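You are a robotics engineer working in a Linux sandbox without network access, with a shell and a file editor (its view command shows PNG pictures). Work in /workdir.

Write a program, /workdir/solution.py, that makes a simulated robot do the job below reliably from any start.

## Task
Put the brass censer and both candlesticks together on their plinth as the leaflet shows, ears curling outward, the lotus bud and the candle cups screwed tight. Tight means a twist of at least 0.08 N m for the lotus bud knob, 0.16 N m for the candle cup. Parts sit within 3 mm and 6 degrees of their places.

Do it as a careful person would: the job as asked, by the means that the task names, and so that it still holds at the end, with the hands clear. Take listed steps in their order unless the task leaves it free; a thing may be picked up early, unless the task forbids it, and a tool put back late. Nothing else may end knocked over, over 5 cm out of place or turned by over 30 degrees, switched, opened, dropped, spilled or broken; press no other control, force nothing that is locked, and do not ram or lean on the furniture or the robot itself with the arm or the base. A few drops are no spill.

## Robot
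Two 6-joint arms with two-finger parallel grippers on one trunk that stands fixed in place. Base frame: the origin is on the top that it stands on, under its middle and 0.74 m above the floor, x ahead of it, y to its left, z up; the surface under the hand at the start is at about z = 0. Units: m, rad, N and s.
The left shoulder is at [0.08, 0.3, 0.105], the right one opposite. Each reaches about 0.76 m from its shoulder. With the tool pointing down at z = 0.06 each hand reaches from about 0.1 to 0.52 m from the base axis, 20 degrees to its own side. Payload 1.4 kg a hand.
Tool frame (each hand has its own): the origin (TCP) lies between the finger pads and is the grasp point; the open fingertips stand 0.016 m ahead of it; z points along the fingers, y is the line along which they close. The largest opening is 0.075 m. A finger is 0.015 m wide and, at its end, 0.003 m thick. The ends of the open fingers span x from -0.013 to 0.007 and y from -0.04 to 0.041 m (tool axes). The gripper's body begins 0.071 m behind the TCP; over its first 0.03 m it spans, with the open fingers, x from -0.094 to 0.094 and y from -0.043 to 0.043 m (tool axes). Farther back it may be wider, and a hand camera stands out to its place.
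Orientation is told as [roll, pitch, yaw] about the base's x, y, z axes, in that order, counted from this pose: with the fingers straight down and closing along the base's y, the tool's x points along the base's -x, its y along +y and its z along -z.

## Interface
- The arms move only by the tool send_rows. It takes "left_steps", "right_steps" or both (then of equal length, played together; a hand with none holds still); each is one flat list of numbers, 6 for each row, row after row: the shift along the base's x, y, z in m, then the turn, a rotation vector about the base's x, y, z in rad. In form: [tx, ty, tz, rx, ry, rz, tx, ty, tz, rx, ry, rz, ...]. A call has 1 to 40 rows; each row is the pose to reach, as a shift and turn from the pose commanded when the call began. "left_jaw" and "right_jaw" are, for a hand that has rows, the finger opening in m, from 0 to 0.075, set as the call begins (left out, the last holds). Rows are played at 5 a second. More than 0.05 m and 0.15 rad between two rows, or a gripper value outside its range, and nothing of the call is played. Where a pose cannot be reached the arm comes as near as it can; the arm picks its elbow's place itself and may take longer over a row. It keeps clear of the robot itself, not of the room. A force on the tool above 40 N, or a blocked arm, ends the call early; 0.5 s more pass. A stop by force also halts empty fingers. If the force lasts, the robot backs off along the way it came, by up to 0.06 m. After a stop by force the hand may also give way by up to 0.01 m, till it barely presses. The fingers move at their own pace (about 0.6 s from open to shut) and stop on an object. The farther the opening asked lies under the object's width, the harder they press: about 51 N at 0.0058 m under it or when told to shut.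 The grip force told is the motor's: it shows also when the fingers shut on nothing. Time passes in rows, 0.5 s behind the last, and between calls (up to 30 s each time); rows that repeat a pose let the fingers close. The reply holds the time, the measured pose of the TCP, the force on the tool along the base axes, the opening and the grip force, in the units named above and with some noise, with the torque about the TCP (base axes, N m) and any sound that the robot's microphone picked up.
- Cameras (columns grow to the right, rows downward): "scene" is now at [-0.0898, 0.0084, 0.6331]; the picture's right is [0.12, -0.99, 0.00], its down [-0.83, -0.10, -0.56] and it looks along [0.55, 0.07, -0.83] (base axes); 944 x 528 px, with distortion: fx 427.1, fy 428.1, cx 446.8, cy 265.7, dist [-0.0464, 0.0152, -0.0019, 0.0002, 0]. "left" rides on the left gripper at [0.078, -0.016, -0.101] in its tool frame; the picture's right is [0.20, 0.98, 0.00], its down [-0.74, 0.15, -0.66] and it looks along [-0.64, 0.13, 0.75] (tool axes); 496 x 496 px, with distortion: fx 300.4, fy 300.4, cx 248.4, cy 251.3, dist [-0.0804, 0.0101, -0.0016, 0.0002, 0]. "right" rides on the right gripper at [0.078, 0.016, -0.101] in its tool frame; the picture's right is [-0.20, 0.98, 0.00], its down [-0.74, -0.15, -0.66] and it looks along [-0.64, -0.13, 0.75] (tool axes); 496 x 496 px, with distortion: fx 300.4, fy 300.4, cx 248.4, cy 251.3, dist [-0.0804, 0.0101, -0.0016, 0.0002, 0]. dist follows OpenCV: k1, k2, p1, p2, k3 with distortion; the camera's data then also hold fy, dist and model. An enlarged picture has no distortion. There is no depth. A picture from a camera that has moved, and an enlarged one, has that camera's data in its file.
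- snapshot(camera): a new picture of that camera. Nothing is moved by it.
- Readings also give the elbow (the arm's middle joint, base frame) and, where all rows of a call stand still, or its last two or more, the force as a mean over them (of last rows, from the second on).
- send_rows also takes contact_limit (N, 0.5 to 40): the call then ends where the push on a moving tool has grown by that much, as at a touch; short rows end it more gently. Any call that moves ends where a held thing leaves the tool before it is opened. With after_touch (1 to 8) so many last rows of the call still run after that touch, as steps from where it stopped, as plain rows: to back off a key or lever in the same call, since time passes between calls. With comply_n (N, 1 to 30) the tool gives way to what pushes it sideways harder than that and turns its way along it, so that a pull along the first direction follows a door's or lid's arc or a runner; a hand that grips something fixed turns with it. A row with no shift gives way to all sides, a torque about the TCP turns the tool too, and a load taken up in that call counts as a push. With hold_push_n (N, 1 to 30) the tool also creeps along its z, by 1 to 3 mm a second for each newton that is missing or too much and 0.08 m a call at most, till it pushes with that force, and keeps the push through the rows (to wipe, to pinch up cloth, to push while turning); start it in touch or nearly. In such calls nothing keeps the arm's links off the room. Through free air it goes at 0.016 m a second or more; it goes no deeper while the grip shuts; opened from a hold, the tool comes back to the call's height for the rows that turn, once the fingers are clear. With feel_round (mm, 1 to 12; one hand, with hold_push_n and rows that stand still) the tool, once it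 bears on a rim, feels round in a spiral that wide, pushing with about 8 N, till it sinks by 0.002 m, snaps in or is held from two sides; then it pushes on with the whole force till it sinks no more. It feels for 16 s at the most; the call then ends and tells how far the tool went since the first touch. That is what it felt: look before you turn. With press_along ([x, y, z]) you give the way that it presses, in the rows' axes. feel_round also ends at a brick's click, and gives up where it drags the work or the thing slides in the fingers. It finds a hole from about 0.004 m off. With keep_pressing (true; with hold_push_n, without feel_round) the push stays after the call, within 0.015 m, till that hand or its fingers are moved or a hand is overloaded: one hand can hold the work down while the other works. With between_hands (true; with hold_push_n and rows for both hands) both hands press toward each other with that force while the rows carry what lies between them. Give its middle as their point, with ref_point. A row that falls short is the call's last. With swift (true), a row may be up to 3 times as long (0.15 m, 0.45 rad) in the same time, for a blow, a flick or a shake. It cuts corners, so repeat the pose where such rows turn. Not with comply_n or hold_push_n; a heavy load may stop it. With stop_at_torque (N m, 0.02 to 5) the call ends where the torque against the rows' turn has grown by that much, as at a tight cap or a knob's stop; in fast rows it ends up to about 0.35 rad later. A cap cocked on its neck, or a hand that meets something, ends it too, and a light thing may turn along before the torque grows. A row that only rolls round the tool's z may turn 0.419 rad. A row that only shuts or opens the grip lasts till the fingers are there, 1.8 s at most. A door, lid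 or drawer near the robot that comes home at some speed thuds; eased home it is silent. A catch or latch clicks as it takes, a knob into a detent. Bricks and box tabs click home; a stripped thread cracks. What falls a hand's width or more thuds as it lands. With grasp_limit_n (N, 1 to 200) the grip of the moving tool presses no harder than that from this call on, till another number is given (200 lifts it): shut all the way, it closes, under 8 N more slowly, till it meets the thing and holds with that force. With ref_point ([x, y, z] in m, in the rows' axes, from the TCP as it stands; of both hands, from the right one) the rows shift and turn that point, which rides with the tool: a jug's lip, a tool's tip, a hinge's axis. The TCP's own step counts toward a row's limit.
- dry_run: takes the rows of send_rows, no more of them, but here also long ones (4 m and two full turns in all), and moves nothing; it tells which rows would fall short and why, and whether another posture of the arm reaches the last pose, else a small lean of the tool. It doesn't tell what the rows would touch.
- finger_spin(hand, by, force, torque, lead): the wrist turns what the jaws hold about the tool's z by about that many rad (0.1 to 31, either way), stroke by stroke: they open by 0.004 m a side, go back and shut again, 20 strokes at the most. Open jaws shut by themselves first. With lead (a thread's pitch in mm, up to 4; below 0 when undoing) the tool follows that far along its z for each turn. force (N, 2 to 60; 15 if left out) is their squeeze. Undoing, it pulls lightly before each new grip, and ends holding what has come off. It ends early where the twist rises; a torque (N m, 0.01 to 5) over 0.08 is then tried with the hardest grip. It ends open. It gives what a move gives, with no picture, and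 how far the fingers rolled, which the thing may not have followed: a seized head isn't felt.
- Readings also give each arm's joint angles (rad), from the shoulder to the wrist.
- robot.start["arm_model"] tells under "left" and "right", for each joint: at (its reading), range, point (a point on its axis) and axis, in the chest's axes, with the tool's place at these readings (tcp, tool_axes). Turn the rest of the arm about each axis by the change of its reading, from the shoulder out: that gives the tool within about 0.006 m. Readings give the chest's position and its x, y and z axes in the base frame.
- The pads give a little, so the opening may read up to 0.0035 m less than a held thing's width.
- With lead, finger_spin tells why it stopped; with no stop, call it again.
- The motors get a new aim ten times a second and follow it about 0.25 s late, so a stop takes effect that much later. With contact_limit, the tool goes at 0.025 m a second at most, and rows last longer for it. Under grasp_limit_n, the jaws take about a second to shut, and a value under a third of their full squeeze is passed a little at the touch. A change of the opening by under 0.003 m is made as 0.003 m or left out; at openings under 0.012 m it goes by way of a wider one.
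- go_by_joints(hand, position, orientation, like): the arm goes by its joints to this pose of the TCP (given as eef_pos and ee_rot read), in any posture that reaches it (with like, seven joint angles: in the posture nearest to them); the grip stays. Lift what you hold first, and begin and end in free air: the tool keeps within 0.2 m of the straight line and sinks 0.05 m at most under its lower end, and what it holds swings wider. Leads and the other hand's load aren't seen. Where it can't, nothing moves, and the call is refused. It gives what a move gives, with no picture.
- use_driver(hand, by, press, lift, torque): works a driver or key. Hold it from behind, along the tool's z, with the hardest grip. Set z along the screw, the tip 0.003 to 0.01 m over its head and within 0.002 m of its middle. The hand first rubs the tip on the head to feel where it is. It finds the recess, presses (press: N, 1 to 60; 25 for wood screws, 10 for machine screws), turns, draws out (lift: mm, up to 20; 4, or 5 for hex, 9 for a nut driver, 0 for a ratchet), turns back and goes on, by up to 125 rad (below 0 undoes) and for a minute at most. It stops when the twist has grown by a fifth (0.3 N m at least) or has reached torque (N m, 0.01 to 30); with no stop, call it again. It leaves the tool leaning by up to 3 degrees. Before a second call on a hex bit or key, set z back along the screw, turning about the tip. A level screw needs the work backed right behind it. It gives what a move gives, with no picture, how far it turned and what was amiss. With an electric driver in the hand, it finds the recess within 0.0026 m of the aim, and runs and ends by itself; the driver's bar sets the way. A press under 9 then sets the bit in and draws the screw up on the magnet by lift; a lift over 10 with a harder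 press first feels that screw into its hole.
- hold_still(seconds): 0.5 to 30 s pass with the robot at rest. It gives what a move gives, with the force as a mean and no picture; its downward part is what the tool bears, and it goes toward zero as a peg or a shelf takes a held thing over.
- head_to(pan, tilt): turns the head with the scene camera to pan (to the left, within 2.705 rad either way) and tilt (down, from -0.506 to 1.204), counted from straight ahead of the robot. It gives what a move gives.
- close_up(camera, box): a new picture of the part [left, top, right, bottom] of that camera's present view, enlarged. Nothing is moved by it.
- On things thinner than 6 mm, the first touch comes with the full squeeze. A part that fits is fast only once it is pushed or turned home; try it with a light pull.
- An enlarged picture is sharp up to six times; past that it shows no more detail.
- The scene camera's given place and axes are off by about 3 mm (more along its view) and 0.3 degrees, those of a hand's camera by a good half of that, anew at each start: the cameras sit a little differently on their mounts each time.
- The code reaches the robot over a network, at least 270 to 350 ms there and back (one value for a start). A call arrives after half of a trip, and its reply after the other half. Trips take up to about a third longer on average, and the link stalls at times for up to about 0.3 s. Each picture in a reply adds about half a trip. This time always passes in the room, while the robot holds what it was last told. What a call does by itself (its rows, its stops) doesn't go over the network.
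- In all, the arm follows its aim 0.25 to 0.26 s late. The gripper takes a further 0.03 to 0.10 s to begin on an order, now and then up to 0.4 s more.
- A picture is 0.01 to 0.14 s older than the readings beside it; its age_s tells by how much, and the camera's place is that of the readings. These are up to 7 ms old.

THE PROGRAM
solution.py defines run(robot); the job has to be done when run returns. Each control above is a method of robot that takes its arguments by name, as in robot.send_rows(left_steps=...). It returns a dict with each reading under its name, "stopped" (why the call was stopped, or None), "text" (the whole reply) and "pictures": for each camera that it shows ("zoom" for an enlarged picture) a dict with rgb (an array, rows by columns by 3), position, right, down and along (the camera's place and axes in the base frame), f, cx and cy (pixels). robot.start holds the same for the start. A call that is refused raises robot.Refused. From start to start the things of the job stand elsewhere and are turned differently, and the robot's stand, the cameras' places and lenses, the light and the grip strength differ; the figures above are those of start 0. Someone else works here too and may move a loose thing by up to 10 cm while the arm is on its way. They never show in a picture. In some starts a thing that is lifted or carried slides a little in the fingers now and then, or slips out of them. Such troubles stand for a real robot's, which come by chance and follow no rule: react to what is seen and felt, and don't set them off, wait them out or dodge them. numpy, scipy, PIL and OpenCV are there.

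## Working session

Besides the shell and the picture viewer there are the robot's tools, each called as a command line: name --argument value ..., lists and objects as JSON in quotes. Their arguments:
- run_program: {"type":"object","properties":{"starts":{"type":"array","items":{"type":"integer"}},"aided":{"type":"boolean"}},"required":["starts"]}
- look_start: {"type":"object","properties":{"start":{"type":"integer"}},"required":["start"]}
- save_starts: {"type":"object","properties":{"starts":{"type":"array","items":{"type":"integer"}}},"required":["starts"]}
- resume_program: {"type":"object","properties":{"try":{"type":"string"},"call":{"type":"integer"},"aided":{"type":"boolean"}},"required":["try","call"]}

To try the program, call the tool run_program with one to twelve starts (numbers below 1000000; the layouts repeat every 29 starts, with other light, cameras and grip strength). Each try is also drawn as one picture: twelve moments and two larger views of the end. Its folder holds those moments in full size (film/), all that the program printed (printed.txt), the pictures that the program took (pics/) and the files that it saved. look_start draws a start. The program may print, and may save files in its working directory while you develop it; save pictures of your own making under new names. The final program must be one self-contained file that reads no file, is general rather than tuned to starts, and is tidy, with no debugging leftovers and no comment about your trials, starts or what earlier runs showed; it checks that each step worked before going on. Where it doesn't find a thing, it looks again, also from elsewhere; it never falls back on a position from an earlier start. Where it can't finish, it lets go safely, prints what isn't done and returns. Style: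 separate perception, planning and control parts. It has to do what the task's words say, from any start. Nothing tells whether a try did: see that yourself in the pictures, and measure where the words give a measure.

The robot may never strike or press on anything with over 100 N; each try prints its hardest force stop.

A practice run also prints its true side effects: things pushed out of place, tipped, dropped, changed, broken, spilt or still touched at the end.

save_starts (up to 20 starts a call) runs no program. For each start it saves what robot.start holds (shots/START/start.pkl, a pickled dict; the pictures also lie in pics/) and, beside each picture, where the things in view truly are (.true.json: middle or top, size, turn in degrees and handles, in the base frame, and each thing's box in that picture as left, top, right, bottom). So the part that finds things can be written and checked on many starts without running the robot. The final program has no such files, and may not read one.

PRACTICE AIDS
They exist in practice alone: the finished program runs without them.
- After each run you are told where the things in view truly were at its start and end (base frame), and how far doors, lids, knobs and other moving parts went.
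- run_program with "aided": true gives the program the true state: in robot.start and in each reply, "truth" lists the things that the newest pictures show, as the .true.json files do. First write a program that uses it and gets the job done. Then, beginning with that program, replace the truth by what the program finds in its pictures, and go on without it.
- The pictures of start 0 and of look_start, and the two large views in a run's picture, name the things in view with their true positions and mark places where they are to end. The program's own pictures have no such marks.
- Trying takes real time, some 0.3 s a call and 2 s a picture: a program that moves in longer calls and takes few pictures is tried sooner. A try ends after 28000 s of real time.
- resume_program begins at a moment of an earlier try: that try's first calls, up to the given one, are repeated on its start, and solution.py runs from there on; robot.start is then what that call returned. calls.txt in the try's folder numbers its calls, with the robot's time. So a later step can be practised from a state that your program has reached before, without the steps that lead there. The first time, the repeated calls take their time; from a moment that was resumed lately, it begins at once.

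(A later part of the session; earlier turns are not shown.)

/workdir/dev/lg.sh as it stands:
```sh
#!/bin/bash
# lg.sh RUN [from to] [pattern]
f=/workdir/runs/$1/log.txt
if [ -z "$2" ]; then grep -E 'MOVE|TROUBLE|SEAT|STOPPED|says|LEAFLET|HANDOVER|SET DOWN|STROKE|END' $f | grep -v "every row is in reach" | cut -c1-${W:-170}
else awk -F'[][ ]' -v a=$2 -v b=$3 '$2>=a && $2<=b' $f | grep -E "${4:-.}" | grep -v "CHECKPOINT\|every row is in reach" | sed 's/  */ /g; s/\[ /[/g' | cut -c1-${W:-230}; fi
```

```bash
cd /workdir && cat src/21_parts.py src/22_hand.py; sed -n '/^class Hold/,/^class Piece/p' src/20_shapes.py | head -60; for f in runs/02[3-7]*/log.txt; do grep -H -A0 "HANDOVER [0-9.]* [0-9] " $f | awk '{print $1,$5}' ; done | awk '{c[$2]++} END{for(k in c)print k,c[k]}'; grep -H "HANDOVER [0-9.]* 5 " runs/0[12]*/log.txt | cut -c1-90
```

```text
def rounded_board(length, width, bottom, top, radius, count):
    """A board with rounded edges, in count pieces along x."""
    layers = ((0, 2, 1), (2, 0, 1), (2, 2, 0), (0.85, 0.85, 0.42))
    corners = np.concatenate([block(length - a * radius, width - b * radius, (bottom + c * radius, top - c * radius))[0].corners
                              for a, b, c in layers])
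    cuts = np.linspace(-length / 2, length / 2, count + 1) * MM
    return [Piece(np.c_[np.clip(corners[:, 0], *span), corners[:, 1:]], "wood") for span in zip(cuts, cuts[1:])]


PLINTH_TOP = 20.5 * MM
RING_OFFSET = 131.7 * MM
SOCKET_OFFSET = 52.5 * MM
PITCH = 1 * MM

PLINTH = Shape("plinth", rounded_board(360, 110, 8, 20.5, 2.3, 7) + block(334, 70, (20.5, 25), "wood", None), np.pi)
STAND = Shape("censer stand",
              block(80, 56, (0, 7.5)) + block(66.8, 44.6, (7.5, 12.5))
              + lathe([(20.4, 12.5), (13.3, 22), (12, 28), (13.9, 36), (22, 43), (22, 45)]) + block(23.8, 13.4, (45, 55)),
              np.pi, 0.37, [Hold((0, 0, 44), 44, 13)])
BOWL = Shape("censer bowl",
             block(37, 31, (0, 10))
             + lathe([(21, 10), (27.1, 15), (35.8, 20), (42.4, 31), (43.5, 38), (42.6, 47), (35.4, 58), (25, 65)], give=0.02)
             + lathe([(27.9, 65), (27.9, 75)]) + block((43, 61.4), 15.7, (28, 51.5)) + block((-61.4, -43), 15.7, (28, 51.5)),
             np.pi, 0.55, [Hold((0, 0, 70), 55.8, 3.5)])
LID = Shape("censer lid",
            lathe([(23, 0), (23, 7), (28.5, 7), (28.5, 15)])
            + lathe([(28.5, 15), (24.6, 20.4), (19.3, 26.4), (14.9, 30.3), (10, 32)], give=0.02)
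            + lathe([(10, 32), (10, 35), (3, 35), (3, 42), (2, 43)]),
            0, 0.15, [Hold((0, 0, 13), 57, 4)])
KNOB = Shape("lotus bud",
             lathe([(10.5, 0), (10.5, 3), (7, 6), (7, 9)])
             + lathe([(7, 9), (11.4, 14), (12, 19), (10.2, 27), (5, 35), (0.9, 40)], give=0.04),
             0, 0.05, [Hold((0, 0, 18), 24, 8)])
EAR = Shape("censer ear",
            block(9.5, 8, (0, 23.5)) + disc(20.2, 75.8, 9.5, 8)
            + bar([(-4.8, 23.5, 4.8, 23.5), (-3, 36, 8.2, 37), (-5, 52, 7.6, 51), (-3.6, 63, 9.7, 59),
                   (0.3, 72.5, 12.4, 64), (7, 79.2, 15, 65.9), (14.5, 84, 18, 67.5)], 7.6),
            2 * np.pi, 0.06,
            [Hold((2.4, 0, 36), 8, 7, 180), Hold((2, 0, 55), 8, 9, 180, 0.2), Hold((20, 0, 75.5), 10, 8, 180, 1.0),
             Hold((2, 0, 38), 12.5, 5, 180, 1.5, True), Hold((1.5, 0, 49), 13, 6, 180, 1.7, True),
             Hold((1.5, 0, 49), 13, 2.5, 180, 2.0, True), Hold((0, 0, 12), 8, 6, 180, 1.0),
             Hold((0, 0, 15), 9.5, 2.5, 180, 2.4, True)])
FOOT = Shape("candlestick foot",
             lathe([(29.2, 0), (29.2, 6.2), (11.4, 24.5), (11.4, 35.7)])
             + lathe([(3, 35.7), (3, 147), (2, 148)], "steel"),
             0, 0.27, [Hold((0, 0, z), 6, 12) for z in (70, 100, 125)] + [Hold((0, 0, 30), 23, 4, cost=0.5)])
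STEM = Shape("fluted stem",
             lathe([(13.5, 0), (13.5, 3), (10.2, 5.8)])
             + lathe([(10.2, 5.8), (16.5, 12), (17.8, 18), (17.4, 24), (14.6, 31), (9.4, 40.8)], give=0.03)
             + lathe([(9.4, 40.8), (9.4, 44.4), (12, 47), (12, 50)]),
             0, 0.16, [Hold((0, 0, 48.5), 24, 9), Hold((0, 0, 20), 35.6, 7, cost=0.6)])
PAN = Shape("drip pan", lathe([(12, 0), (40, 3.3), (40, 5), (11.5, 5), (11.5, 16)]),
            0, 0.15, [Hold((0, 0, 11), 23, 4)])
NECK = Shape("plain neck",
             lathe([(12.5, 0), (12.5, 3), (8.5, 6), (8.5, 16), (11.5, 19), (8.5, 22), (8.5, 32), (12.5, 35), (12.5, 38)]),
             0, 0.08, [Hold((0, 0, 36.5), 25, 13), Hold((0, 0, 21), 24, 7, cost=0.6)])
CUP = Shape("candle cup", lathe([(11.5, 0), (11.5, 3), (9, 5), (9, 8.5), (13.5, 13.5), (13.7, 28), (17, 32), (17, 34)]),
            0, 0.08, [Hold((0, 0, 33), 34, 12), Hold((0, 0, 26), 33, 7, cost=0.6)])
TENON = Shape("tenon", block(8, 6.5, (3, 18)))
EAR_POST = Shape("ear block", block(56, 32, (0, 5), "wood") + block(25, 24, (5, 26), "wood"), np.pi)
POST = Shape("camera post", lathe([(66, 0), (66, 34)], "robot", None, 12)
             + block((-76, 41), 82, (30, 700), "robot", None))
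PARTS = (STAND, BOWL, LID, KNOB, EAR, FOOT, STEM, PAN, NECK, CUP)


def solid(*layers):
    """A convex grey piece from layers of (z, x span, y span) in mm."""
    return [Piece(np.array([(x, y, z) for z, xs, ys in layers for x in xs for y in ys]) * MM, "robot", None)]


def strut(start, end, width):
    """A square bar between two points in mm."""
    along = unit(np.subtract(end, start))
    across = unit(np.cross(along, [0.1, 1, 0.1]))
    spokes = np.array([across, np.cross(along, across)]) * width / 2
    corners = [tip + a * spokes[0] + b * spokes[1] for tip in (start, end) for a in (-1, 1) for b in (-1, 1)]
    return [Piece(np.array(corners) * MM, "robot", None)]


def finger(sign):
    """One finger in the tool's frame with the jaws shut."""
    def out(thickness):
        return 0, sign * thickness
    pieces = (solid((15, (-6, 6.5), out(3)), (-20, (-35, 6.5), out(14)))
              + solid((-20, (-35, 6.5), out(14)), (-41, (-65, 6.5), out(21)))
              + solid((-41, (-65, 6.5), out(21)), (-55, (-98, 6.5), out(27)), (-66, (-98, 6.5), out(27))))
    return Shape("finger", pieces, gap=5 * MM)


LENS, LENS_AXIS = np.array([78, -16, -101]) * MM, np.array([-0.64, 0.13, 0.75])


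def palm(sign):
    """The gripper's body, with the camera on its bracket, in the tool's frame."""
    lens = LENS * [1, sign, 1] / MM
    back = lens - 12 * LENS_AXIS * [1, sign, 1]
    motor = lathe([(30, -200), (30, -95)], "robot", None, 12)[0]
    motor.corners[:, 0] -= HAND_OFFSET
    return Shape("palm", solid((-60, (-100, 7), (-43, 43)), (-95, (-95, 3), (-43, 43))) + [motor]
                 + strut(lens, 2 * back - lens, 24) + strut(back, np.array([-20, 0, -125]), 10), gap=9 * MM)


FINGERS = {sign: finger(sign) for sign in (-1, 1)}
PALMS = {"left": palm(1), "right": palm(-1)}
LIMBS = [Shape(name, sum((block(*spans, "robot", None) for spans in boxes), []), gap=20 * MM) for name, boxes in (
    ("shoulder", [((-35, 52), 80, (-105, 35))]),
    ("upper arm", [(66, 80, (-33, 60)), (60, 54, (60, 215)), (68, 84, (215, 298))]),
    ("forearm", [((-75, 35), 84, (-33, 35)), ((-96, -10), 84, (20, 90)), ((-98, -24), 64, (90, 180)),
                 ((-96, -24), 74, (180, 278))]),
    ("wrist", [((-33, 32), 74, (-32, 108)), ((-97, -33), 66, (38, 106))]))]
MOUNTS = Shape("arm mounts", sum((block((24, 96), (y - 100, y + 100), (0, 60), "robot", None) for y in (-300, 300)), []))


def hand_bodies(side, tool, width):
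    return [Body(FINGERS[sign], tool @ shift(y=sign * width / 2)) for sign in (-1, 1)] + [Body(PALMS[side], tool)]


def robot_bodies(side, frames, width):
    """The bodies of one arm at these joint frames and jaw opening."""
    return hand_bodies(side, frames[6], width) + [Body(shape, frame) for shape, frame in zip(LIMBS, frames)]


class Hold:
    """A place to grip a shape, in mm.

    point lies midway between the two pads, which are width apart. The fingers' ends
    reach depth below it. every is the turn (degrees) between the azimuths that fit.
    give is by how many degrees the pads turn the part as they shut; at a slanted hold that is more.
    """

    def __init__(self, point, width, depth, every=15, cost=0.0, slanted=False):
        self.point, self.width, self.depth = np.array(point) * MM, width * MM, depth * MM
        self.fits = (np.round(AZIMUTHS / DEG) - 90 * slanted) % every == 0
        self.opening = min(WIDE_OPEN, self.width + 18 * MM)
        self.cost, self.slanted, self.give = cost, slanted, 4.0 if slanted else 1.2

    def tool_pose(self, lean, azimuth):
        """The tool in the shape's frame, leaning from the shape's axis toward azimuth."""
        pad = shift((self.depth - 6 * MM) * np.sin(lean), 0,
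                    max(self.depth * np.cos(lean), min(self.depth, 7 * MM)) - FINGER_END)
        return shift(*self.point) @ turn(2, azimuth) @ turn(1, -lean) @ FINGERS_DOWN @ pad

    def tool_poses(self):
        poses = np.array([self.tool_pose(lean, AZIMUTHS) for lean in LEANS])
        poses[:, ~self.fits] = np.nan
        return poses


def bar(rungs, thickness):
    """A flat curved bar from rungs across it, each (x, z, x, z) in mm."""
    return sum((plate(np.reshape([a, b], (4, 2)), thickness) for a, b in zip(rungs, rungs[1:])), [])


def disc(x, z, radius, thickness):
    angles = np.arange(24) * np.pi / 12
    return plate(np.c_[x + radius * np.cos(angles), z + radius * np.sin(angles)], thickness)


 37
0 22
1 7
2 5
3 1
4 1
5 9
6 11
runs/025_start11/log.txt:[552 1002s] HANDOVER 7.5 5 [ 0.233 -0.029  0.235]
runs/027_start24/log.txt:[692 1155s] HANDOVER 5.9 5 [ 0.372 -0.008  0.233]
runs/027_start25/log.txt:[647 1141s] HANDOVER 4.9 5 [ 0.399 -0.011  0.249]
runs/027_start25/log.txt:[664 1176s] HANDOVER 5.0 5 [ 0.374 -0.065  0.251]
runs/027_start25/log.txt:[684 1203s] HANDOVER 4.9 5 [ 0.396 -0.002  0.257]
runs/027_start25/log.txt:[707 1236s] HANDOVER 4.9 5 [ 0.356 -0.054  0.241]
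runs/027_start25/log.txt:[728 1264s] HANDOVER 4.9 5 [0.245 0.019 0.227]
runs/027_start25/log.txt:[748 1294s] HANDOVER 4.7 5 [ 0.385 -0.067  0.232]
runs/027_start25/log.txt:[937 1633s] HANDOVER 4.7 5 [ 0.274 -0.053  0.237]
```

```bash
cd /workdir && W=230 dev/lg.sh 027_start24 677 722 | grep -v "settle\|scan\|CHECK" | awk '!/ grip /||(++c%6==1)' | head -40; echo; W=230 dev/lg.sh 027_start25 615 700 | grep -v "settle\|scan\|CHECK" | awk '!/ grip /||(++c%6==1)' | head -60
```

```text
[677 1126s] inspect r ear [-0.3 -1.5 0.3 1.1 0.1 1.3] 0.80 88:0.85,97:0.77,99:0.79 ERR[0.6 -0.2 -1.3] | stack [0.2 0.1 -0. 0. 0. -0.1] 0.80 121:0.82,147:0.79,77:0.79 cam[0.1 -0.1 -0. ] cam[-0.2 0.2 -0.7]
[677 1126s] inspect r ear [-0.5 -1.7 0.7 1.2 0.1 1.2] 0.81 91:0.85,97:0.77,98:0.81 ERR[0.4 -0.5 -0.9] | stack [0.1 -0.1 0. 0. 0. -0.1] 0.79 123:0.82,147:0.75,75:0.81 cam[-0. -0.1 0.2] cam[-0.3 0.1 -0.5]
[677 1126s] SEAT censer ear [1.6 0.3 1.3] 1.1
[677 1126s] MOVE censer ear [0.178 0.01 0.004] right 6 68 2.4 (True, array([0.304, 0.335, 0.095]))
[685 1146s] locate r ear [0.6 0.9 0. 0.4 -2.8 1.1] 0.72 165:0.81,203:0.64 ERR[-0.6 1.1 2.7] cam[-0.9 -0.2 -0.4]
[685 1146s] locate r ear [0.9 -0.4 -0.8 1.5 -2.1 2.2] 0.29 150:0.32,206:0.26 ERR[0.9 -1.3 1.3] cam[-3. -0.6 -0.5]
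[685 1146s] locate r ear [5.2 2.2 -0.6 0.7 -3. -2.6] 0.53 168:0.58,191:0.49 ERR[0.8 4. 1.9] cam[-1.2 1.7 0.2]
[685 1146s] locate r ear [-3.5 -5.3 -0.3 0.5 -0.3 1.6] 0.21 163:0.22,229:0.21 ERR[-3.2 -6.5 3.3] cam[-0.2 0.2 -0. ]
[685 1146s] locate r ear [-0.1 4.9 0.4 -1.8 0.4 -0.8] 0.24 192:0.21,168:0.28 ERR[-3.7 6.6 5.9] cam[1.5 0.8 0.2]
[685 1146s] locate r ear [6.8 -5.6 0.4 -0.2 0.5 0.6] 0.19 154:0.19,227:0.19 ERR[7.1 -6.7 4.8] cam[-0.3 -0.1 0. ]
[685 1146s] locate r ear [-7.3 2.8 -0.6 1.1 0.4 -1.1] 0.21 183:0.23,171:0.19 ERR[-11.7 4.3 2.7] cam[-0.4 0.3 -0.1]
[688 1151s] at grasp [-0.1 -0.7 1.6 -0.1 -0.1 -0.2]
[689 1153s] shut 0.0073 55.7
[690 1155s] lifted [0.7 -0.3 -1. -0. 0.1 -0. ] 0.0073
[692 1155s] grip r ear [0.8 0.5 0.3 1.5 -0.8 -0.5] 0.76 135:0.84,159:0.69 ERR[0. 0.9 -0. ] cam[0. -0.6 0.1]
[692 1155s] HANDOVER 5.9 5 [0.372 -0.008 0.233]
[697 1168s] offered r ear [-0.6 -0.2 0.5 -0. -0.1 -0.1] 0.76 139:0.76 ERR[0.3 0.5 -0.9] cam[0.3 0.1 -0.3]
[701 1174s] at grasp [-1.5 -2.9 0.2 -0.4 0.3 -0.7]
[702 1176s] shut 0.0 38.9
[702 1176s] TROUBLE the fingers have not shut on the censer ear
[705 1181s] SET DOWN [0.221 0.01 0.01 ]
[713 1203s] home [0.7 -3. -0.6 -0. 0.5 -0.1] [-3.3, -0.4, -0.4]
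[718 1208s] locate r ear [-4. -1. -1.4 1.8 0.3 1.2] 0.27 148:0.33,184:0.23 ERR[0.2 -2.3 2.1] cam[-1.2 0. 0.7]
[718 1208s] locate r ear [-6.9 -2.9 -1.1 1.2 -0.7 0.7] 0.24 153:0.29,194:0.21 ERR[-2. -4.6 1.7] cam[-0.2 0.2 0.6]
[718 1208s] locate r ear [-4.1 0.7 -1.6 -0.2 1.4 1.6] 0.36 145:0.59,181:0.19 ERR[-0.5 -0.1 2.8] cam[-1. 0. 0.8]
[718 1208s] locate r ear [-8.5 -4.1 -1.5 1. -1. 0.6] 0.24 164:0.28,200:0.20 ERR[-3. -6.7 1.2] cam[-0.3 0.3 0.8]
[718 1208s] locate r ear [-1.7 -1.9 -2.3 1.9 -1. -1.7] 0.46 145:0.71,173:0.25 ERR[0.2 0.4 -0.2] cam[-0.7 0.6 1.8]
[718 1208s] locate r ear [-9.4 -4.8 -0.9 -0.3 -1.1 1.5] 0.19 173:0.24,207:0.15 ERR[-3.7 -9.1 1.6] cam[0.1 0.1 0.3]
[718 1208s] locate r ear [3.7 -1.2 -2.9 1.1 -0.8 -3.6] 0.30 142:0.39,172:0.23 ERR[3.9 2.9 -0.5] cam[-2.1 0.7 2.3]
[720 1217s] END ['censer ear not in place', 'fluted stem not in place', 'fluted stem not in place', 'drip pan not in place', 'drip pan not in place', 'plain neck not in place', 'plain neck not in place', 'candle cup not in place',

[615 1093s] locate r ear [-1.9 5.1 -0.5 0.2 -1.6 1.1] 0.64 174:0.77,102:0.41 ERR[1.3 -0. -1.7] cam[1. 0.3 0.1]
[615 1093s] locate r ear [-1.9 4.2 -0.8 -0.7 -0.6 -2.1] 0.62 76:0.43,116:0.75 ERR[3.3 0.5 -2. ] cam[1.3 0.8 0.2]
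[615 1093s] locate r ear [-0.5 0.9 0.2 3.1 0.8 -2.5] 0.56 113:0.62,87:0.48 ERR[4.7 -6.2 -0.1] cam[2.2 -0.5 1.4]
[615 1093s] locate r ear [3.4 -1.5 0.9 3.6 0.3 0.5] 0.62 91:0.49,94:0.74 ERR[9.1 -8.5 0.8] cam[1.7 0.4 0.3]
[615 1093s] locate r ear [-1. -1. 0.3 3.7 1.7 -4.8] 0.48 98:0.51,83:0.45 ERR[4.9 -8.5 0.1] cam[2.1 -0.3 1.3]
[615 1093s] locate r ear [3.9 -2.1 1.1 2.9 0.9 -0.2] 0.53 79:0.41,78:0.65 ERR[10.7 -8.3 0.8] cam[1.2 0.5 -0.1]
[615 1093s] locate r ear [-1. -4. 0.7 3.1 1.9 -5.1] 0.43 93:0.48,86:0.37 ERR[4.6 -11.4 0.5] cam[2.4 -0.6 1.6]
[619 1099s] at grasp [-0.1 -1.1 0.5 -0.1 0.1 -0. ]
[620 1101s] shut 0.0081 50.6
[621 1103s] lifted [-0.2 -0.2 -1.7 0.2 0.1 -0.2] 0.0081
[623 1103s] grip r ear [-5.6 0.5 -0.5 0.8 2.1 0. ] 0.56 133:0.70,118:0.39 ERR[-0.4 0.4 -2.9] cam[-0.2 -0.1 -0. ]
[623 1103s] grip r ear [-5.8 3.2 1.6 3.2 2.3 -0.4] 0.60 191:0.70,124:0.44 ERR[-6.9 10.5 -20.9] cam[-0.5 -0.8 0.1]
[623 1103s] doubt [(40, 1.21, 0.02), (78, 1.73, 0.11)] True 21.6
[625 1103s] grip r ear [-0.4 0.4 1.1 0.9 0.3 -0.7] 0.64 181:0.74,130:0.51 ERR[-9.1 13.5 -13.5] cam[-0.1 -0.2 0.1]
[625 1103s] grip r ear [-3.6 4. 2.1 2.8 1.7 -0.9] 0.70 171:0.78,114:0.58 ERR[-4.5 6.7 -20.9] cam[0.1 0. 0.1]
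[625 1103s] doubt [(76, 1.73, 0.12), (99, 1.82, 0.02)] True 8.8
[627 1103s] grip r ear [0.2 -0. 0. 0. -0.2 -0.7] 0.71 146:0.79,124:0.61 ERR[-5.1 7.6 -13.9] cam[0. -0. -0.]
[627 1103s] SLID [-0.0132 0.014 ] 0.0198 0.0022
[630 1110s] tenon [[1.0, 1.0, 0.0], [1.0, 1.0, 0.0]]
[630 1110s] HANDOVER 7.3 6 [0.23 0.059 0.278]
[633 1120s] grip r ear [-1.4 1.6 0.9 2.7 1.4 1.1] 0.54 55:0.43,170:0.57 ERR[10.9 -11.7 -12.1] cam[0.5 -0.3 0.3]
[633 1120s] grip r ear [1. 3.1 4.4 1.8 0.1 0.5] 0.50 74:0.38,172:0.55 ERR[11.7 0.9 -15. ] cam[2.6 0.6 2.2]
[633 1120s] doubt [(40, 1.24, 0.11), (48, 1.23, 0.0)] False 17.2
[635 1120s] grip r ear [0.6 -0.2 2.5 0.9 -1. 0.5] 0.54 60:0.37,126:0.62 ERR[2.6 -7.1 -3.9] cam[0.5 -0.3 0.4]
[635 1120s] grip r ear [0.7 -0.3 -0.2 0.8 0.6 -0.1] 0.57 53:0.46,170:0.60 ERR[3.8 -12.8 -3.4] cam[-0.1 -0. -0.1]
[635 1120s] doubt [(43, 1.23, 0.11), (57, 1.17, 0.0)] False 20.5
[637 1129s] offered r ear [0.4 -0.1 0.4 -0. -0.1 0.1] 0.61 116:0.61 ERR[6.6 0.1 -20. ] cam[-0.2 0. -0.2]
[639 1133s] at grasp [-0.8 0.9 -0.1 0.1 0.1 0.2]
[640 1135s] shut 0.0069 50.9
[647 1141s] grip r ear [-0.1 -2.1 -1.1 -0.2 0.2 0.4] 0.58 68:0.52,68:0.59,133:0.60 ERR[6.1 5.3 -26.1] cam[-0.4 -0.8 -0.2] cam[0.3 0.1 -0.3]
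[647 1141s] grip r ear [-1.4 -0.2 0.5 0.9 0.8 0.2] 0.63 77:0.48,36:0.67,153:0.69 ERR[5.2 -9.2 -11.3] cam[-1. -0.6 -1.9] cam[-0.2 -0. 0.9]
[647 1141s] doubt [(58, 1.49, 0.01), (58, 1.48, 0.02)] False 2.3
[647 1141s] HANDOVER 4.9 5 [0.399 -0.011 0.249]
[651 1153s] grip r ear [-0.4 -0.8 0.6 3. 1.5 0.6] 0.36 150:0.30,41:0.56 ERR[7.2 -9.1 -19.1] cam[-0.6 -1.1 -0.8]
[651 1153s] grip r ear [-0.2 1.2 2.8 -0.6 -0.2 -0. ] 0.36 154:0.36 ERR[11. -19.3 -6.4] cam[0.2 0.4 0.3]
[651 1153s] doubt [(0, 0.57, 0.09), (0, 0.59, 0.07)] False 3.3
[653 1153s] grip r ear [-0.1 1.2 0.8 -0.1 1.6 1.3] 0.29 142:0.23,14:0.80 ERR[11.2 -14.9 -13.2] cam[-0.3 -0.2 -0.4]
[653 1153s] grip r ear [1.8 -1.8 2.2 -1. -0. 0.1] 0.35 123:0.29,20:0.73 ERR[9.7 -10.3 -18.9] cam[0.5 -0.5 0.7]
[653 1153s] doubt [(0, 0.6, 0.07), (0, 0.55, 0.1)] False 3.4
[655 1153s] grip r ear [0.4 1.5 1.7 -1.1 -1.1 0.6] 0.22 160:0.17,36:0.45 ERR[6.1 -4. -16.9] cam[-0.1 0.1 -0.2]
[655 1153s] grip r ear [-0.2 1.6 1.4 1.2 1.4 0.9] 0.36 166:0.33,14:0.77 ERR[9.9 -16.5 -5.2] cam[-0.3 -0.1 -0.3]
[655 1153s] doubt [(0, 0.59, 0.09), (8, 0.67, 0.13)] False 9.9
[657 1164s] offered r ear [1.1 -2.3 -2.3 -0.2 -0. -0. ] 0.54 139:0.54 ERR[6.1 -8.7 -19.6] cam[-0.6 1.3 1.2]
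[660 1169s] at grasp [-0.7 0.3 0.3 0.1 0.1 0.2]
[661 1171s] shut 0.0 37.5
[661 1171s] TROUBLE the fingers have not shut on the censer ear
[664 1176s] HANDOVER 5.0 5 [0.374 -0.065 0.251]
[668 1183s] grip r ear [-1.3 3.6 2.7 1. -0. -0.2] 0.38 154:0.36,12:0.64 ERR[4.2 -14.9 -7.5] cam[-0.3 0.7 -0.7]
[668 1183s] grip r ear [1.3 -2.4 -1.1 1.1 -0.2 0.7] 0.28 156:0.29,27:0.26 ERR[3.8 -9.6 -13.7] cam[-0.2 -1.2 -0. ]
[668 1183s] doubt [(0, 0.53, 0.25), (8, 0.57, 0.23)] False 3.6
[670 1183s] grip r ear [2.7 0.2 1.4 0.5 -1.7 1.6] 0.29 161:0.28,38:0.34 ERR[2.7 -3.8 -17.7] cam[0.1 -0.8 0.2]
[670 1183s] grip r ear [-0.3 -1.3 2.6 -0.9 -0.1 0.2] 0.39 148:0.42,17:0.19 ERR[4.5 -19.9 -5.1] cam[-0.5 -0.6 -0.4]
[670 1183s] doubt [(10, 0.57, 0.22), (11, 0.56, 0.22)] False 3.3
[672 1183s] grip r ear [0.5 -0.5 2.7 0.3 0.3 0.6] 0.37 141:0.35,13:0.53 ERR[5.1 -16.4 -12.1] cam[0.1 -0.3 0.1]
[672 1183s] grip r ear [0.1 -0.3 -1.4 0.3 -0.8 -0.4] 0.34 159:0.33,86:0.37 cam[0. 0.2 0. ]
[672 1183s] doubt [(7, 0.56, 0.22), (0, 0.56, 0.24)] False 3.2
[674 1193s] offered r ear [0.5 -2.7 -2.3 -0.1 0. -0. ] 0.49 134:0.49 ERR[1.1 -6.8 -20.2] cam[-0.3 1.4 1.2]
[674 1193s] TROUBLE the right hand does not see the censer ear
[678 1193s] plinth linth [3.7 -1.7 -0. 0. 0. -0.7] 0.89 101:0.88,102:0.89,127:0.88 ERR[0.7 -0.7 3.5]
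[684 1203s] HANDOVER 4.9 5 [0.396 -0.002 0.257]
```

```bash
cd /workdir && W=230 dev/lg.sh 027_start25 505 616 | grep -v "settle\|scan\|CHECK" | awk '!/ grip /||(++c%6==1)' | head -60; sed -n '/^class Cover/,$p' src/40_find.py
```

```text
[505 832s] turn 3.0 None 330 225 1 [0.4 -1.3 3.7] 0.2 None [1.1, 1.3, 4.4] [-0.12, 0.06, 0.01] 0.0233
[508 840s] shut 0.0235 51.5
[509 844s] turn 3.0 None 330 225 1 [0.2 -1.2 3.5] 0.5 None [-0.7, -0.7, 4.8] [-0.14, 0.13, 0.05] 0.0235
[512 852s] shut 0.0233 50.3
[513 856s] turn 3.0 None 330 225 1 [2.2 -1. 3.4] 0.4 None [1.2, 1.6, 4.1] [-0.02, 0.02, 0.09] 0.0233
[516 864s] shut 0.0236 50.7
[517 868s] turn 3.0 None 330 225 0 [0.6 -1.3 3.1] 0.3 None [-1.2, 0.5, 0.4] [-0.05, -0.03, 0.05] 0.0236
[520 875s] shut 0.0232 50.5
[521 879s] turn 3.0 None 330 225 1 [1.2 -0.9 2.2] 0.3 None [-0.1, -1.5, 2.5] [-0.07, -0.01, 0.03] 0.0232
[526 884s] inspect s bud [0.7 -0.1 -0. -0.2 0.5 -0.2] 0.83 90:0.82,162:0.84 ERR[0.6 -0.5 0.2] | stack [0.8 -0.1 -0. -0. -0. 0. ] 0.84 49:0.89,81:0.75,92:0.88 cam[-0. -0.2 0.1] cam[0.3 -0.1 -0. ]
[526 884s] inspect s bud [0.7 -0.1 -0. -0.4 0.8 -0.4] 0.83 89:0.82,162:0.83 ERR[0.8 -0.5 0.2] | stack [0.8 -0.2 -0. -0. -0. 0. ] 0.84 49:0.89,81:0.76,90:0.88 cam[-0. -0.2 0.1] cam[0.3 -0.2 -0. ]
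[526 884s] SEAT lotus bud [0.1 2.7 0.5] 0.5
[528 890s] shut 0.0236 50.9
[529 894s] turn 3.0 None 330 225 1 [1.1 -0.6 2.3] 0.3 None [-0.3, -0.7, 0.1] [-0.03, 0.03, 0.06] 0.0236
[532 902s] shut 0.0232 50.9
[533 906s] turn 3.0 None 330 225 1 [1. -0.9 2.2] 0.2 None [0.6, 0.6, 5.0] [-0.12, -0.03, 0.0] 0.0232
[536 914s] shut 0.0236 50.7
[537 918s] turn 3.0 None 330 225 1 [0.3 -1. 2.3] 0.4 None [0.3, 0.3, 4.0] [-0.14, -0.01, 0.06] 0.0236
[540 926s] shut 0.0234 51.3
[541 930s] turn 3.0 None 330 225 1 [1. -0.8 0.9] 0.4 None [-1.1, 0.3, 2.8] [-0.14, -0.02, 0.02] 0.0234
[544 938s] shut 0.0235 51.0
[545 942s] turn 3.0 None 330 225 1 [0.7 -1.4 0.6] 0.1 None [0.1, -1.9, 0.6] [-0.05, 0.09, 0.04] 0.0235
[548 950s] shut 0.0233 51.1
[549 954s] turn 3.0 None 330 225 1 [0.4 -0.5 1.3] 0.5 None [-0.9, -0.3, 4.4] [-0.11, 0.09, 0.07] 0.0233
[554 958s] inspect s bud [-0.1 0. -0.1 -0.2 0.4 -0.1] 0.83 81:0.82,159:0.83 ERR[0.6 -0.5 0.4] | stack [0.1 0. -0.1 -0. -0. 0. ] 0.82 45:0.89,80:0.74,87:0.85 cam[0.1 -0.3 0.1] cam[0.2 0.1 -0. ]
[554 958s] inspect s bud [-0.1 0. -0.1 -0.3 0.6 -0.2] 0.83 79:0.83,160:0.83 ERR[0.7 -0.4 0.4] | stack [0.1 0. -0.1 -0. -0. 0. ] 0.81 45:0.89,80:0.74,85:0.85 cam[0.1 -0.2 0.1] cam[0.1 0.1 0. ]
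[554 958s] SEAT lotus bud [0.2 0.9 0.4] 0.4
[556 965s] shut 0.0235 51.5
[557 969s] turn 3.0 None 330 225 1 [1.1 -0.6 0.5] 0.5 None [0.0, -0.5, 0.6] [-0.1, 0.0, 0.02] 0.0235
[560 977s] shut 0.0235 51.3
[561 981s] turn 3.0 None 330 225 1 [0.6 -0.5 0.3] 0.4 None [-0.3, 0.2, 3.9] [-0.05, 0.08, 0.05] 0.0234
[564 988s] shut 0.0234 51.1
[565 992s] turn 3.0 None 330 225 1 [1.2 -0.6 0.6] 0.3 None [-0.3, 0.1, 2.8] [-0.05, 0.04, 0.13] 0.0233
[568 1000s] shut 0.0236 50.7
[569 1004s] turn 3.0 None 330 225 1 [1.2 -1.8 -0.7] 0.3 None [-1.6, -0.8, -0.4] [-0.04, 0.01, 0.09] 0.0236
[574 1008s] inspect s bud [-0.8 -0.2 0.1 -0.2 0.6 -0.1] 0.83 77:0.82,156:0.84 ERR[0.1 -0.6 0.6] | stack [-0.7 -0.2 0. -0. 0. 0. ] 0.84 44:0.89,78:0.80,84:0.86 cam[0.1 -0.2 0.1] cam[-0.3 0.1 -0.2]
[574 1008s] inspect s bud [-0.9 -0.2 0.1 -0.3 0.9 -0.1] 0.83 78:0.82,155:0.84 ERR[0.2 -0.6 0.6] | stack [-0.8 -0.2 0. -0. 0. 0. ] 0.84 44:0.89,79:0.80,84:0.86 cam[0.1 -0.2 0.1] cam[-0.3 0.1 -0.1]
[574 1008s] SEAT lotus bud [0.1 0.1 0.7] 0.7
[578 1017s] STROKE right 16.0 23 [285. 315. 240.] 5.9
[582 1026s] watch left [-0.09 0.16 -0. ]
[586 1034s] inspect s bud [0.6 0.1 0.2 0.1 0. 0.1] 0.74 44:0.86,140:0.59,135:0.85 ERR[0.6 -0.7 0.8] | stack [0.6 -0.1 0. -0. -0. -0. ] 0.84 70:0.89,78:0.76,98:0.86 cam[-0.8 -0.8 0. ] cam[-0.6 0.4 -0.4]
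[586 1034s] inspect s bud [0.8 0. 0.2 0.1 -0.1 0.2] 0.74 43:0.86,141:0.59,134:0.85 ERR[0.7 -0.8 0.8] | stack [0.8 -0.1 0. -0. -0. -0. ] 0.84 71:0.89,77:0.76,99:0.87 cam[-0.8 -0.7 0. ] cam[-0.5 0.3 -0.3]
[586 1034s] SEAT lotus bud [0.1 0.3 0.1] 0.1
[590 1043s] shut 0.0236 50.5
[591 1045s] send_rows STOPPED stopped in row 3 (right hand): the torque grew by the amount asked; the commanded pose is now the measured one ['stopped in row 3 (right hand): the torque grew by the amount asked; the commanded pose 
[592 1046s] turn 16.0 0.10400000000000001 315 240 74 [0.5 0.8 -0.8] 0.1 stopped in row 3 (right hand): the torque grew by the amount asked; the commanded pose is now the measured one [-0.8, 0.5, 0.6] [0.01, 0.05, 0.0] 0.0236
[594 1050s] shut 0.0236 51.0
[595 1051s] send_rows STOPPED stopped in row 3 (right hand): the torque grew by the amount asked; the commanded pose is now the measured one ['stopped in row 3 (right hand): the torque grew by the amount asked; the commanded pose 
[596 1052s] turn 16.0 0.10400000000000001 315 240 74 [1.2 0.5 -0.7] 0.2 stopped in row 3 (right hand): the torque grew by the amount asked; the commanded pose is now the measured one [-0.8, -0.6, -0.4] [0.05, 0.0, 0.01] 0.0236
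[598 1056s] shut 0.0235 50.5
[599 1064s] turn 16.0 0.17600000000000002 315 240 1 [2.4 -3.1 -0.9] 0.5 None [-0.6, 0.0, 13.2] [-0.02, -0.14, 0.12] 0.0236
[607 1073s] inspect s bud [-0.2 0.3 0.2 -0.2 0. 0. ] 0.74 42:0.83,137:0.59,133:0.86 ERR[-0.6 -1.5 0.8] | stack [-0. 0.4 0. 0. -0. -0. ] 0.83 70:0.89,74:0.73,99:0.87 cam[0.3 -0.2 0.1] cam[-0.1 -0.4 -0.4]
[607 1073s] inspect s bud [-0.3 0.3 0.2 -0.2 0. 0.1] 0.74 43:0.84,140:0.59,134:0.87 ERR[-0.7 -1.5 0.8] | stack [-0.1 0.4 -0. 0. -0. 0. ] 0.84 70:0.89,73:0.74,99:0.87 cam[0.3 -0.2 0.1] cam[-0.1 -0.3 -0.4]
[607 1073s] SEAT lotus bud [0.2 0.3 0.2] 0.2
[607 1073s] MOVE censer ear [0.252 -0.469 0.005] right 1 15 0.7 (True, array([0.249, -0.264, 0.095]))
[612 1089s] blob right [0.207 -0.457 0.02 ] 0.019 None
[615 1093s] locate r ear [-1.9 5.1 -0.5 0.2 -1.6 1.1] 0.64 174:0.77,102:0.41 ERR[1.3 -0. -1.7] cam[1. 0.3 0.1]
[615 1093s] locate r ear [-1.9 4.2 -0.8 -0.7 -0.6 -2.1] 0.62 76:0.43,116:0.75 ERR[3.3 0.5 -2. ] cam[1.3 0.8 0.2]
[615 1093s] locate r ear [-0.5 0.9 0.2 3.1 0.8 -2.5] 0.56 113:0.62,87:0.48 ERR[4.7 -6.2 -0.1] cam[2.2 -0.5 1.4]
[615 1093s] locate r ear [3.4 -1.5 0.9 3.6 0.3 0.5] 0.62 91:0.49,94:0.74 ERR[9.1 -8.5 0.8] cam[1.7 0.4 0.3]
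class Cover:
    """Tells how a part would fall, in some views, on brass that nothing else explains and on bare ground."""

    def __init__(self, shape, views, others):
        self.shape, self.views, self.maps = shape, views, []
        for view in views:
            alike, robot, wood = (grown(silhouette(view, [body for body in others if body.shape.look == look]), 2) > 0
                                  for look in ("brass", "robot", "wood"))
            level = tint(view.smooth, "brass")
            brass = level > np.where(wood, 0.9, 0.6)
            bare = (level < 0.55) & (table_coloured(view.smooth) | (tint(view.smooth, "wood") > 0.8)) & ~robot
            self.maps.append((np.dstack([brass, bare]) & ~alike[..., None]).astype(np.uint8))

    def shares(self, poses, views=None):
        """For each pose, the shares of the part on such brass and on bare ground, each summed over the views."""
        points = apply(poses, self.shape.filling)
        return sum(cv2.remap(marks, view.pixels(points).astype(np.float32), None, cv2.INTER_NEAREST).mean(1)
                   for view, marks in zip(views or self.views, self.maps)).T


def apart(shape, poses, pose):
    """How far a shape at each of some poses is from itself at another, on average."""
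    return norm(apply(poses, shape.filling[:16]) - apply(pose, shape.filling[:16])).mean(-1)


def in_hand(grip, tool, pose, doubt, sinking):
    """A gripped part at a pose, with its doubt given about the pinch; it may also have sunk by about sinking (mm)."""
    carry = lever(tool @ shift(z=FINGER_END / 2), pose[:3, 3])
    body = Body(grip.part.shape, pose, carry @ doubt @ carry.T + spread(0, 0, sinking, 0, 0, 0))
    body.hand = grip.side
    return body


def as_before(grip, tool):
    """A gripped part as it sits in the hand if it has not slid."""
    if grip.anchor is not None:
        return in_hand(grip, tool, tool @ grip.anchor, spread(0.5, 0.4, 0.5, 0.8, 1.2, 0.8), 0.6)
    return in_hand(grip, tool, tool @ grip.pose, spread(0.9, 0.5, 0.9, grip.hold.give, 1.5, grip.hold.give), 0.8)


def as_slid(grip, tool, cover):
    """The likeliest ways in which a gripped part may have slid and swung between the pads."""
    shape, pinch, pose = grip.part.shape, tool @ shift(z=FINGER_END / 2), tool @ grip.pose
    slides = np.arange(-42, 43, 3) * MM
    x, z, swings = np.array(np.meshgrid(slides, slides, np.arange(-60, 61, 5) * DEG)).reshape(3, -1)
    changes = turn(1, swings)
    changes[:, 0, 3], changes[:, 2, 3] = x, z
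    poses = pinch @ changes @ inverse(pinch) @ pose
    oddness = np.hypot(x, z) + 3 * np.maximum(changes[:, :3, 3] @ pinch[2, :3], 0) + 0.04 * abs(swings)
    held = shape.distance(apply(inverse(poses), pinch[:3, 3])) < 14 * MM
    poses = poses[held] if held.any() else pose[None]
    scores = [1, -2] @ cover.shares(poses) - 2 * oddness[held if held.any() else 0]
    guesses = [pose, shift(z=-5 * MM) @ pose] + [pinch @ turn(axis, sign * 7 * DEG) @ inverse(pinch) @ pose
                                                 for axis in (0, 2) for sign in (-1, 1) if grip.hold.slanted]
    for _ in range(9):
        guesses.append(poses[scores.argmax()])
        scores[apart(shape, poses, guesses[-1]) < 4.5 * MM] = -np.inf
    return [in_hand(grip, tool, guess, spread(2, 0.6, 2, grip.hold.give, 4, grip.hold.give), 2.5) for guess in guesses]


class Sighting:
    """A guess at a gripped part, and at what it is to be seated on, as fitted to views.

    merit weighs how well the views bear it out against how far it has moved from the expected pose.
    """

    def __init__(self, bodies, views, cover, expected):
        self.part, self.guides, self.views = bodies[0], bodies[1:], views
        self.outline = (self.part.borne_out - 0.4).sum()
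        self.brass, bare = cover.shares(self.part.pose[None], views)[:, 0]
        self.astray = bare / (self.brass + bare + 0.1)
        self.moved, swing = apart(self.part.shape, self.part.pose, expected), difference(self.part.pose, expected)[3:]
        self.merit = self.outline + 40 * (self.brass - bare) - min(1.2 * self.moved / MM, 14) - min(norm(swing) / DEG, 16)

    @property
    def sure(self):
        return self.outline > 9 and self.part.support > SURE and self.astray < 0.13

    @property
    def clear(self):
        return self.outline > 7 and self.part.borne_out.mean() > LIKELY + 0.08 and self.astray < 0.25

    @property
    def possible(self):
        """Whether the views show some of the part, and nothing that speaks against this guess."""
        return self.clear or (self.brass > 0.2 and self.astray < 0.13 and self.part.evidence > -0.01)


def post_under(ear):
    """The piece of the ear block that an ear stands in; none if it lies."""
    upright = ear.shape is EAR and lean_of(ear.pose) < 15 * DEG
    return [Body(EAR_POST, standing(*ear.pose[:2, 3], 0, yaw_of(ear.pose)))] * int(upright)


def likely_bodies(view, place, radius, guesses, known):
    """Slides each guess, a (shape, rest), over a blob. Returns the bodies that match best, in order."""
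    scale = 750
    patch = view.patch(view.pixels(place), int((2 * radius + 0.03) * scale), scale / view.scale_at(place))
    level = np.clip((tint(patch.rgb, "brass") - 0.35) / 0.55, 0, 1)
    unseen = (silhouette(patch, [body for body in known if body.shape.look != "wood"]) > 0) | ~patch.rgb.any(2)
    level[unseen] = 0.4
    spot = np.array(np.mgrid[:len(level), :len(level)]) - len(level) / 2
    blob = max((level * ~unseen)[np.hypot(*spot) < 1.2 * radius * scale].sum(), 1)
    matches = []
    for shape, rest in guesses:
        height, ranked = apply(rest, shape.centre)[2], []
        start = view.on_level(view.pixels(place), height)[0]
        for pose in shape.turned(rest, 15 * DEG):
            body = Body(shape, shift(*(start - apply(pose, shape.centre))[:2]) @ pose)
            hulls = [hull for hull, piece in zip(hulls_of(patch, body), shape.pieces) if piece.look == "brass"]
            mask = paint(np.zeros(level.shape, np.uint8), hulls)
            left, top, width, tall = cv2.boundingRect(grown(mask, 5))
            mask = mask[top:top + tall, left:left + width].astype(np.float32)
            if not 0 < mask.sum() < 4 * blob:
                continue
            rim = mask - cv2.GaussianBlur(mask, (0, 0), 2.0)
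            fill = cv2.matchTemplate(level, mask, cv2.TM_CCORR) / mask.sum()
            score = cv2.matchTemplate(level, rim, cv2.TM_CCORR) / (rim * mask).sum() * fill
            score += 0.3 * fill * min(mask.sum() / blob, 1)
            rows, columns = np.mgrid[:len(score), :len(score[0])]
            score[np.hypot(columns - left, rows - top) > (radius + 0.01) * scale] = 0
            _, best, _, corner = cv2.minMaxLoc(score)
            moved = patch.on_level(patch.pixels(start) + corner - [left, top], height)[0]
            ranked.append((best, Body(shape, shift(*(moved - start)) @ body.pose)))
        matches += sorted(ranked, key=lambda match: -match[0])[:2]
    matches.sort(key=lambda match: -match[0])
    return [body for score, body in matches[:6] if score > max(0.3, 0.7 * matches[0][0])]


def brass_shown(view, bodies, others):
    """For each body: how much of it shows beside all else, how much of that is brass, and how much bare table or wood."""
    masks = [paint(np.zeros(view.size[::-1], np.uint8),
                   [hull for hull, piece in zip(hulls_of(view, body), body.shape.pieces) if piece.look == "brass"])
             for body in bodies]
    alone = sum(masks, silhouette(view, [other for other in others if other.shape.look != "wood"])) == 1
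    shares = []
    for body, mask in zip(bodies, masks):
        colours = view.rgb[alone & (mask > 0)]
        shown = len(colours) / max(mask.sum(), 1) * view.inside(view.pixels(body.box)).mean()
        brass = tint(colours, "brass") > 0.5
        bare = table_coloured(colours.astype(float)) | (~brass & (tint(colours, "wood") > 0.8))
        shares.append((shown, brass.sum() / max(len(colours), 1), bare.sum() / max(len(colours), 1)))
    return shares


def identify(view, place, radius, guesses, known):
    """The part that best explains a blob in an enlarged view; None if none does."""
    bodies = likely_bodies(view, place, radius, guesses, known)
    for body in bodies:
        tilt = 0.3 if lean_of(body.pose) < DEG else 2 if post_under(body) else 8
        others, centre = known + post_under(body), shift(*body.shape.centre)
        start = body.pose @ centre
        for refits in range(3):
            before, body.pose, body.doubt = body.support, start @ inverse(centre), spread(4, 4, 1.5, tilt, tilt, 10)
            fit_bodies([body], [view], others, 3 * MM)
            start = nudge(start, difference(body.pose @ centre, start) * [1, 1, 0, 0, 0, 1])
            if not max(before, 0.3) + 0.03 < body.support < SURE + 0.1:
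                break
        body.support *= min(1.0, brass_shown(view, [body], others)[0][1] / 0.75, body.shown / 0.55) - 0.025 * refits
    return max((body for body in bodies if body.support > SURE), key=lambda body: body.evidence, default=None)


def merged(bodies, frame):
    """Several bodies as one, with its origin in frame."""
    pieces = [Piece(apply(inverse(frame) @ body.pose, piece.corners), piece.look, piece.give, piece.round)
              for body in bodies for piece in body.shape.pieces]
    return Body(Shape("stack", pieces), frame)


def table_plane(points, spreads):
    """The change of frame that lays measured points of the table top on z = 0."""
    rows, weights = np.c_[points[:, :2], np.ones(len(points))], 1 / spreads ** 2
    for _ in range(5):
        normal = rows.T @ (rows * weights[:, None]) + np.diag(np.array([0.4 * DEG, 0.4 * DEG, 5 * MM]) ** -2)
        plane = np.linalg.solve(normal, rows.T @ (weights * points[:, 2]))
        weights = 1 / (spreads ** 2 + (rows @ plane - points[:, 2]) ** 2)
    return nudge(np.eye(4), np.array([0, 0, -plane[2], -plane[1], plane[0], 0]))
```

```bash
cd /workdir && cat /tmp/v1.py /tmp/v2.py; sed -n 608,628p runs/027_start25/calls.txt | tr '\n' ';'; python3 /tmp/v1.py 027_start25 614 615 622 623 624 625
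```

```text
exec(open('/workdir/dev/ofl.py').read())
def rawpic(run,n):
    f=picfiles(run)[n]; im=cv2.imread(f)[...,::-1]; return label((255*(im/255.)**0.75).astype(np.uint8),n)
if __name__=='__main__':
    run=sys.argv[1]; ns=[int(a) for a in sys.argv[2:]]
    R={r['n']:r for r in recs(run)}
    ims=[]
    for n in ns:
        if n in picfiles(run):
            cam=R[n]['args'].get('camera'); f=picfiles(run)[n]; im=cv2.imread(f)[...,::-1]
            if cam!='scene': im=im[::-1,::-1]
            ims.append(label((255*(im/255.)**0.75).astype(np.uint8),f'{n} {cam}'))
    sheet(ims,400,min(4,len(ims)))
exec(open('/workdir/dev/ofl.py').read())
run=sys.argv[1]; ims=[]
for a in sys.argv[2:]:
    n,i=(a.split(':')+['0'])[:2]; K=[k for k in fits(run) if k['n']==int(n)]
    k=max(K,key=lambda k:k['support'][0]) if i=='b' else K[int(i)]
    ims+=show_fit(run,k,400)
sheet(ims,400,min(4,len(ims)))
608 1085.9 s send_rows;609 1089.2 s send_rows;610 1089.5 s snapshot;611 1090.1 s snapshot;612 1090.6 s close_up;613 1093.0 s send_rows;614 1093.4 s close_up;615 1093.9 s close_up;616 1094.9 s dry_run;617 1096.2 s send_rows;618 1098.0 s send_rows;619 1099.4 s send_rows;620 1101.2 s send_rows;621 1103.2 s send_rows;622 1103.6 s close_up;623 1104.1 s close_up;624 1105.7 s close_up;625 1106.2 s close_up;626 1107.8 s close_up;627 1108.2 s close_up;628 1110.1 s send_rows;
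```

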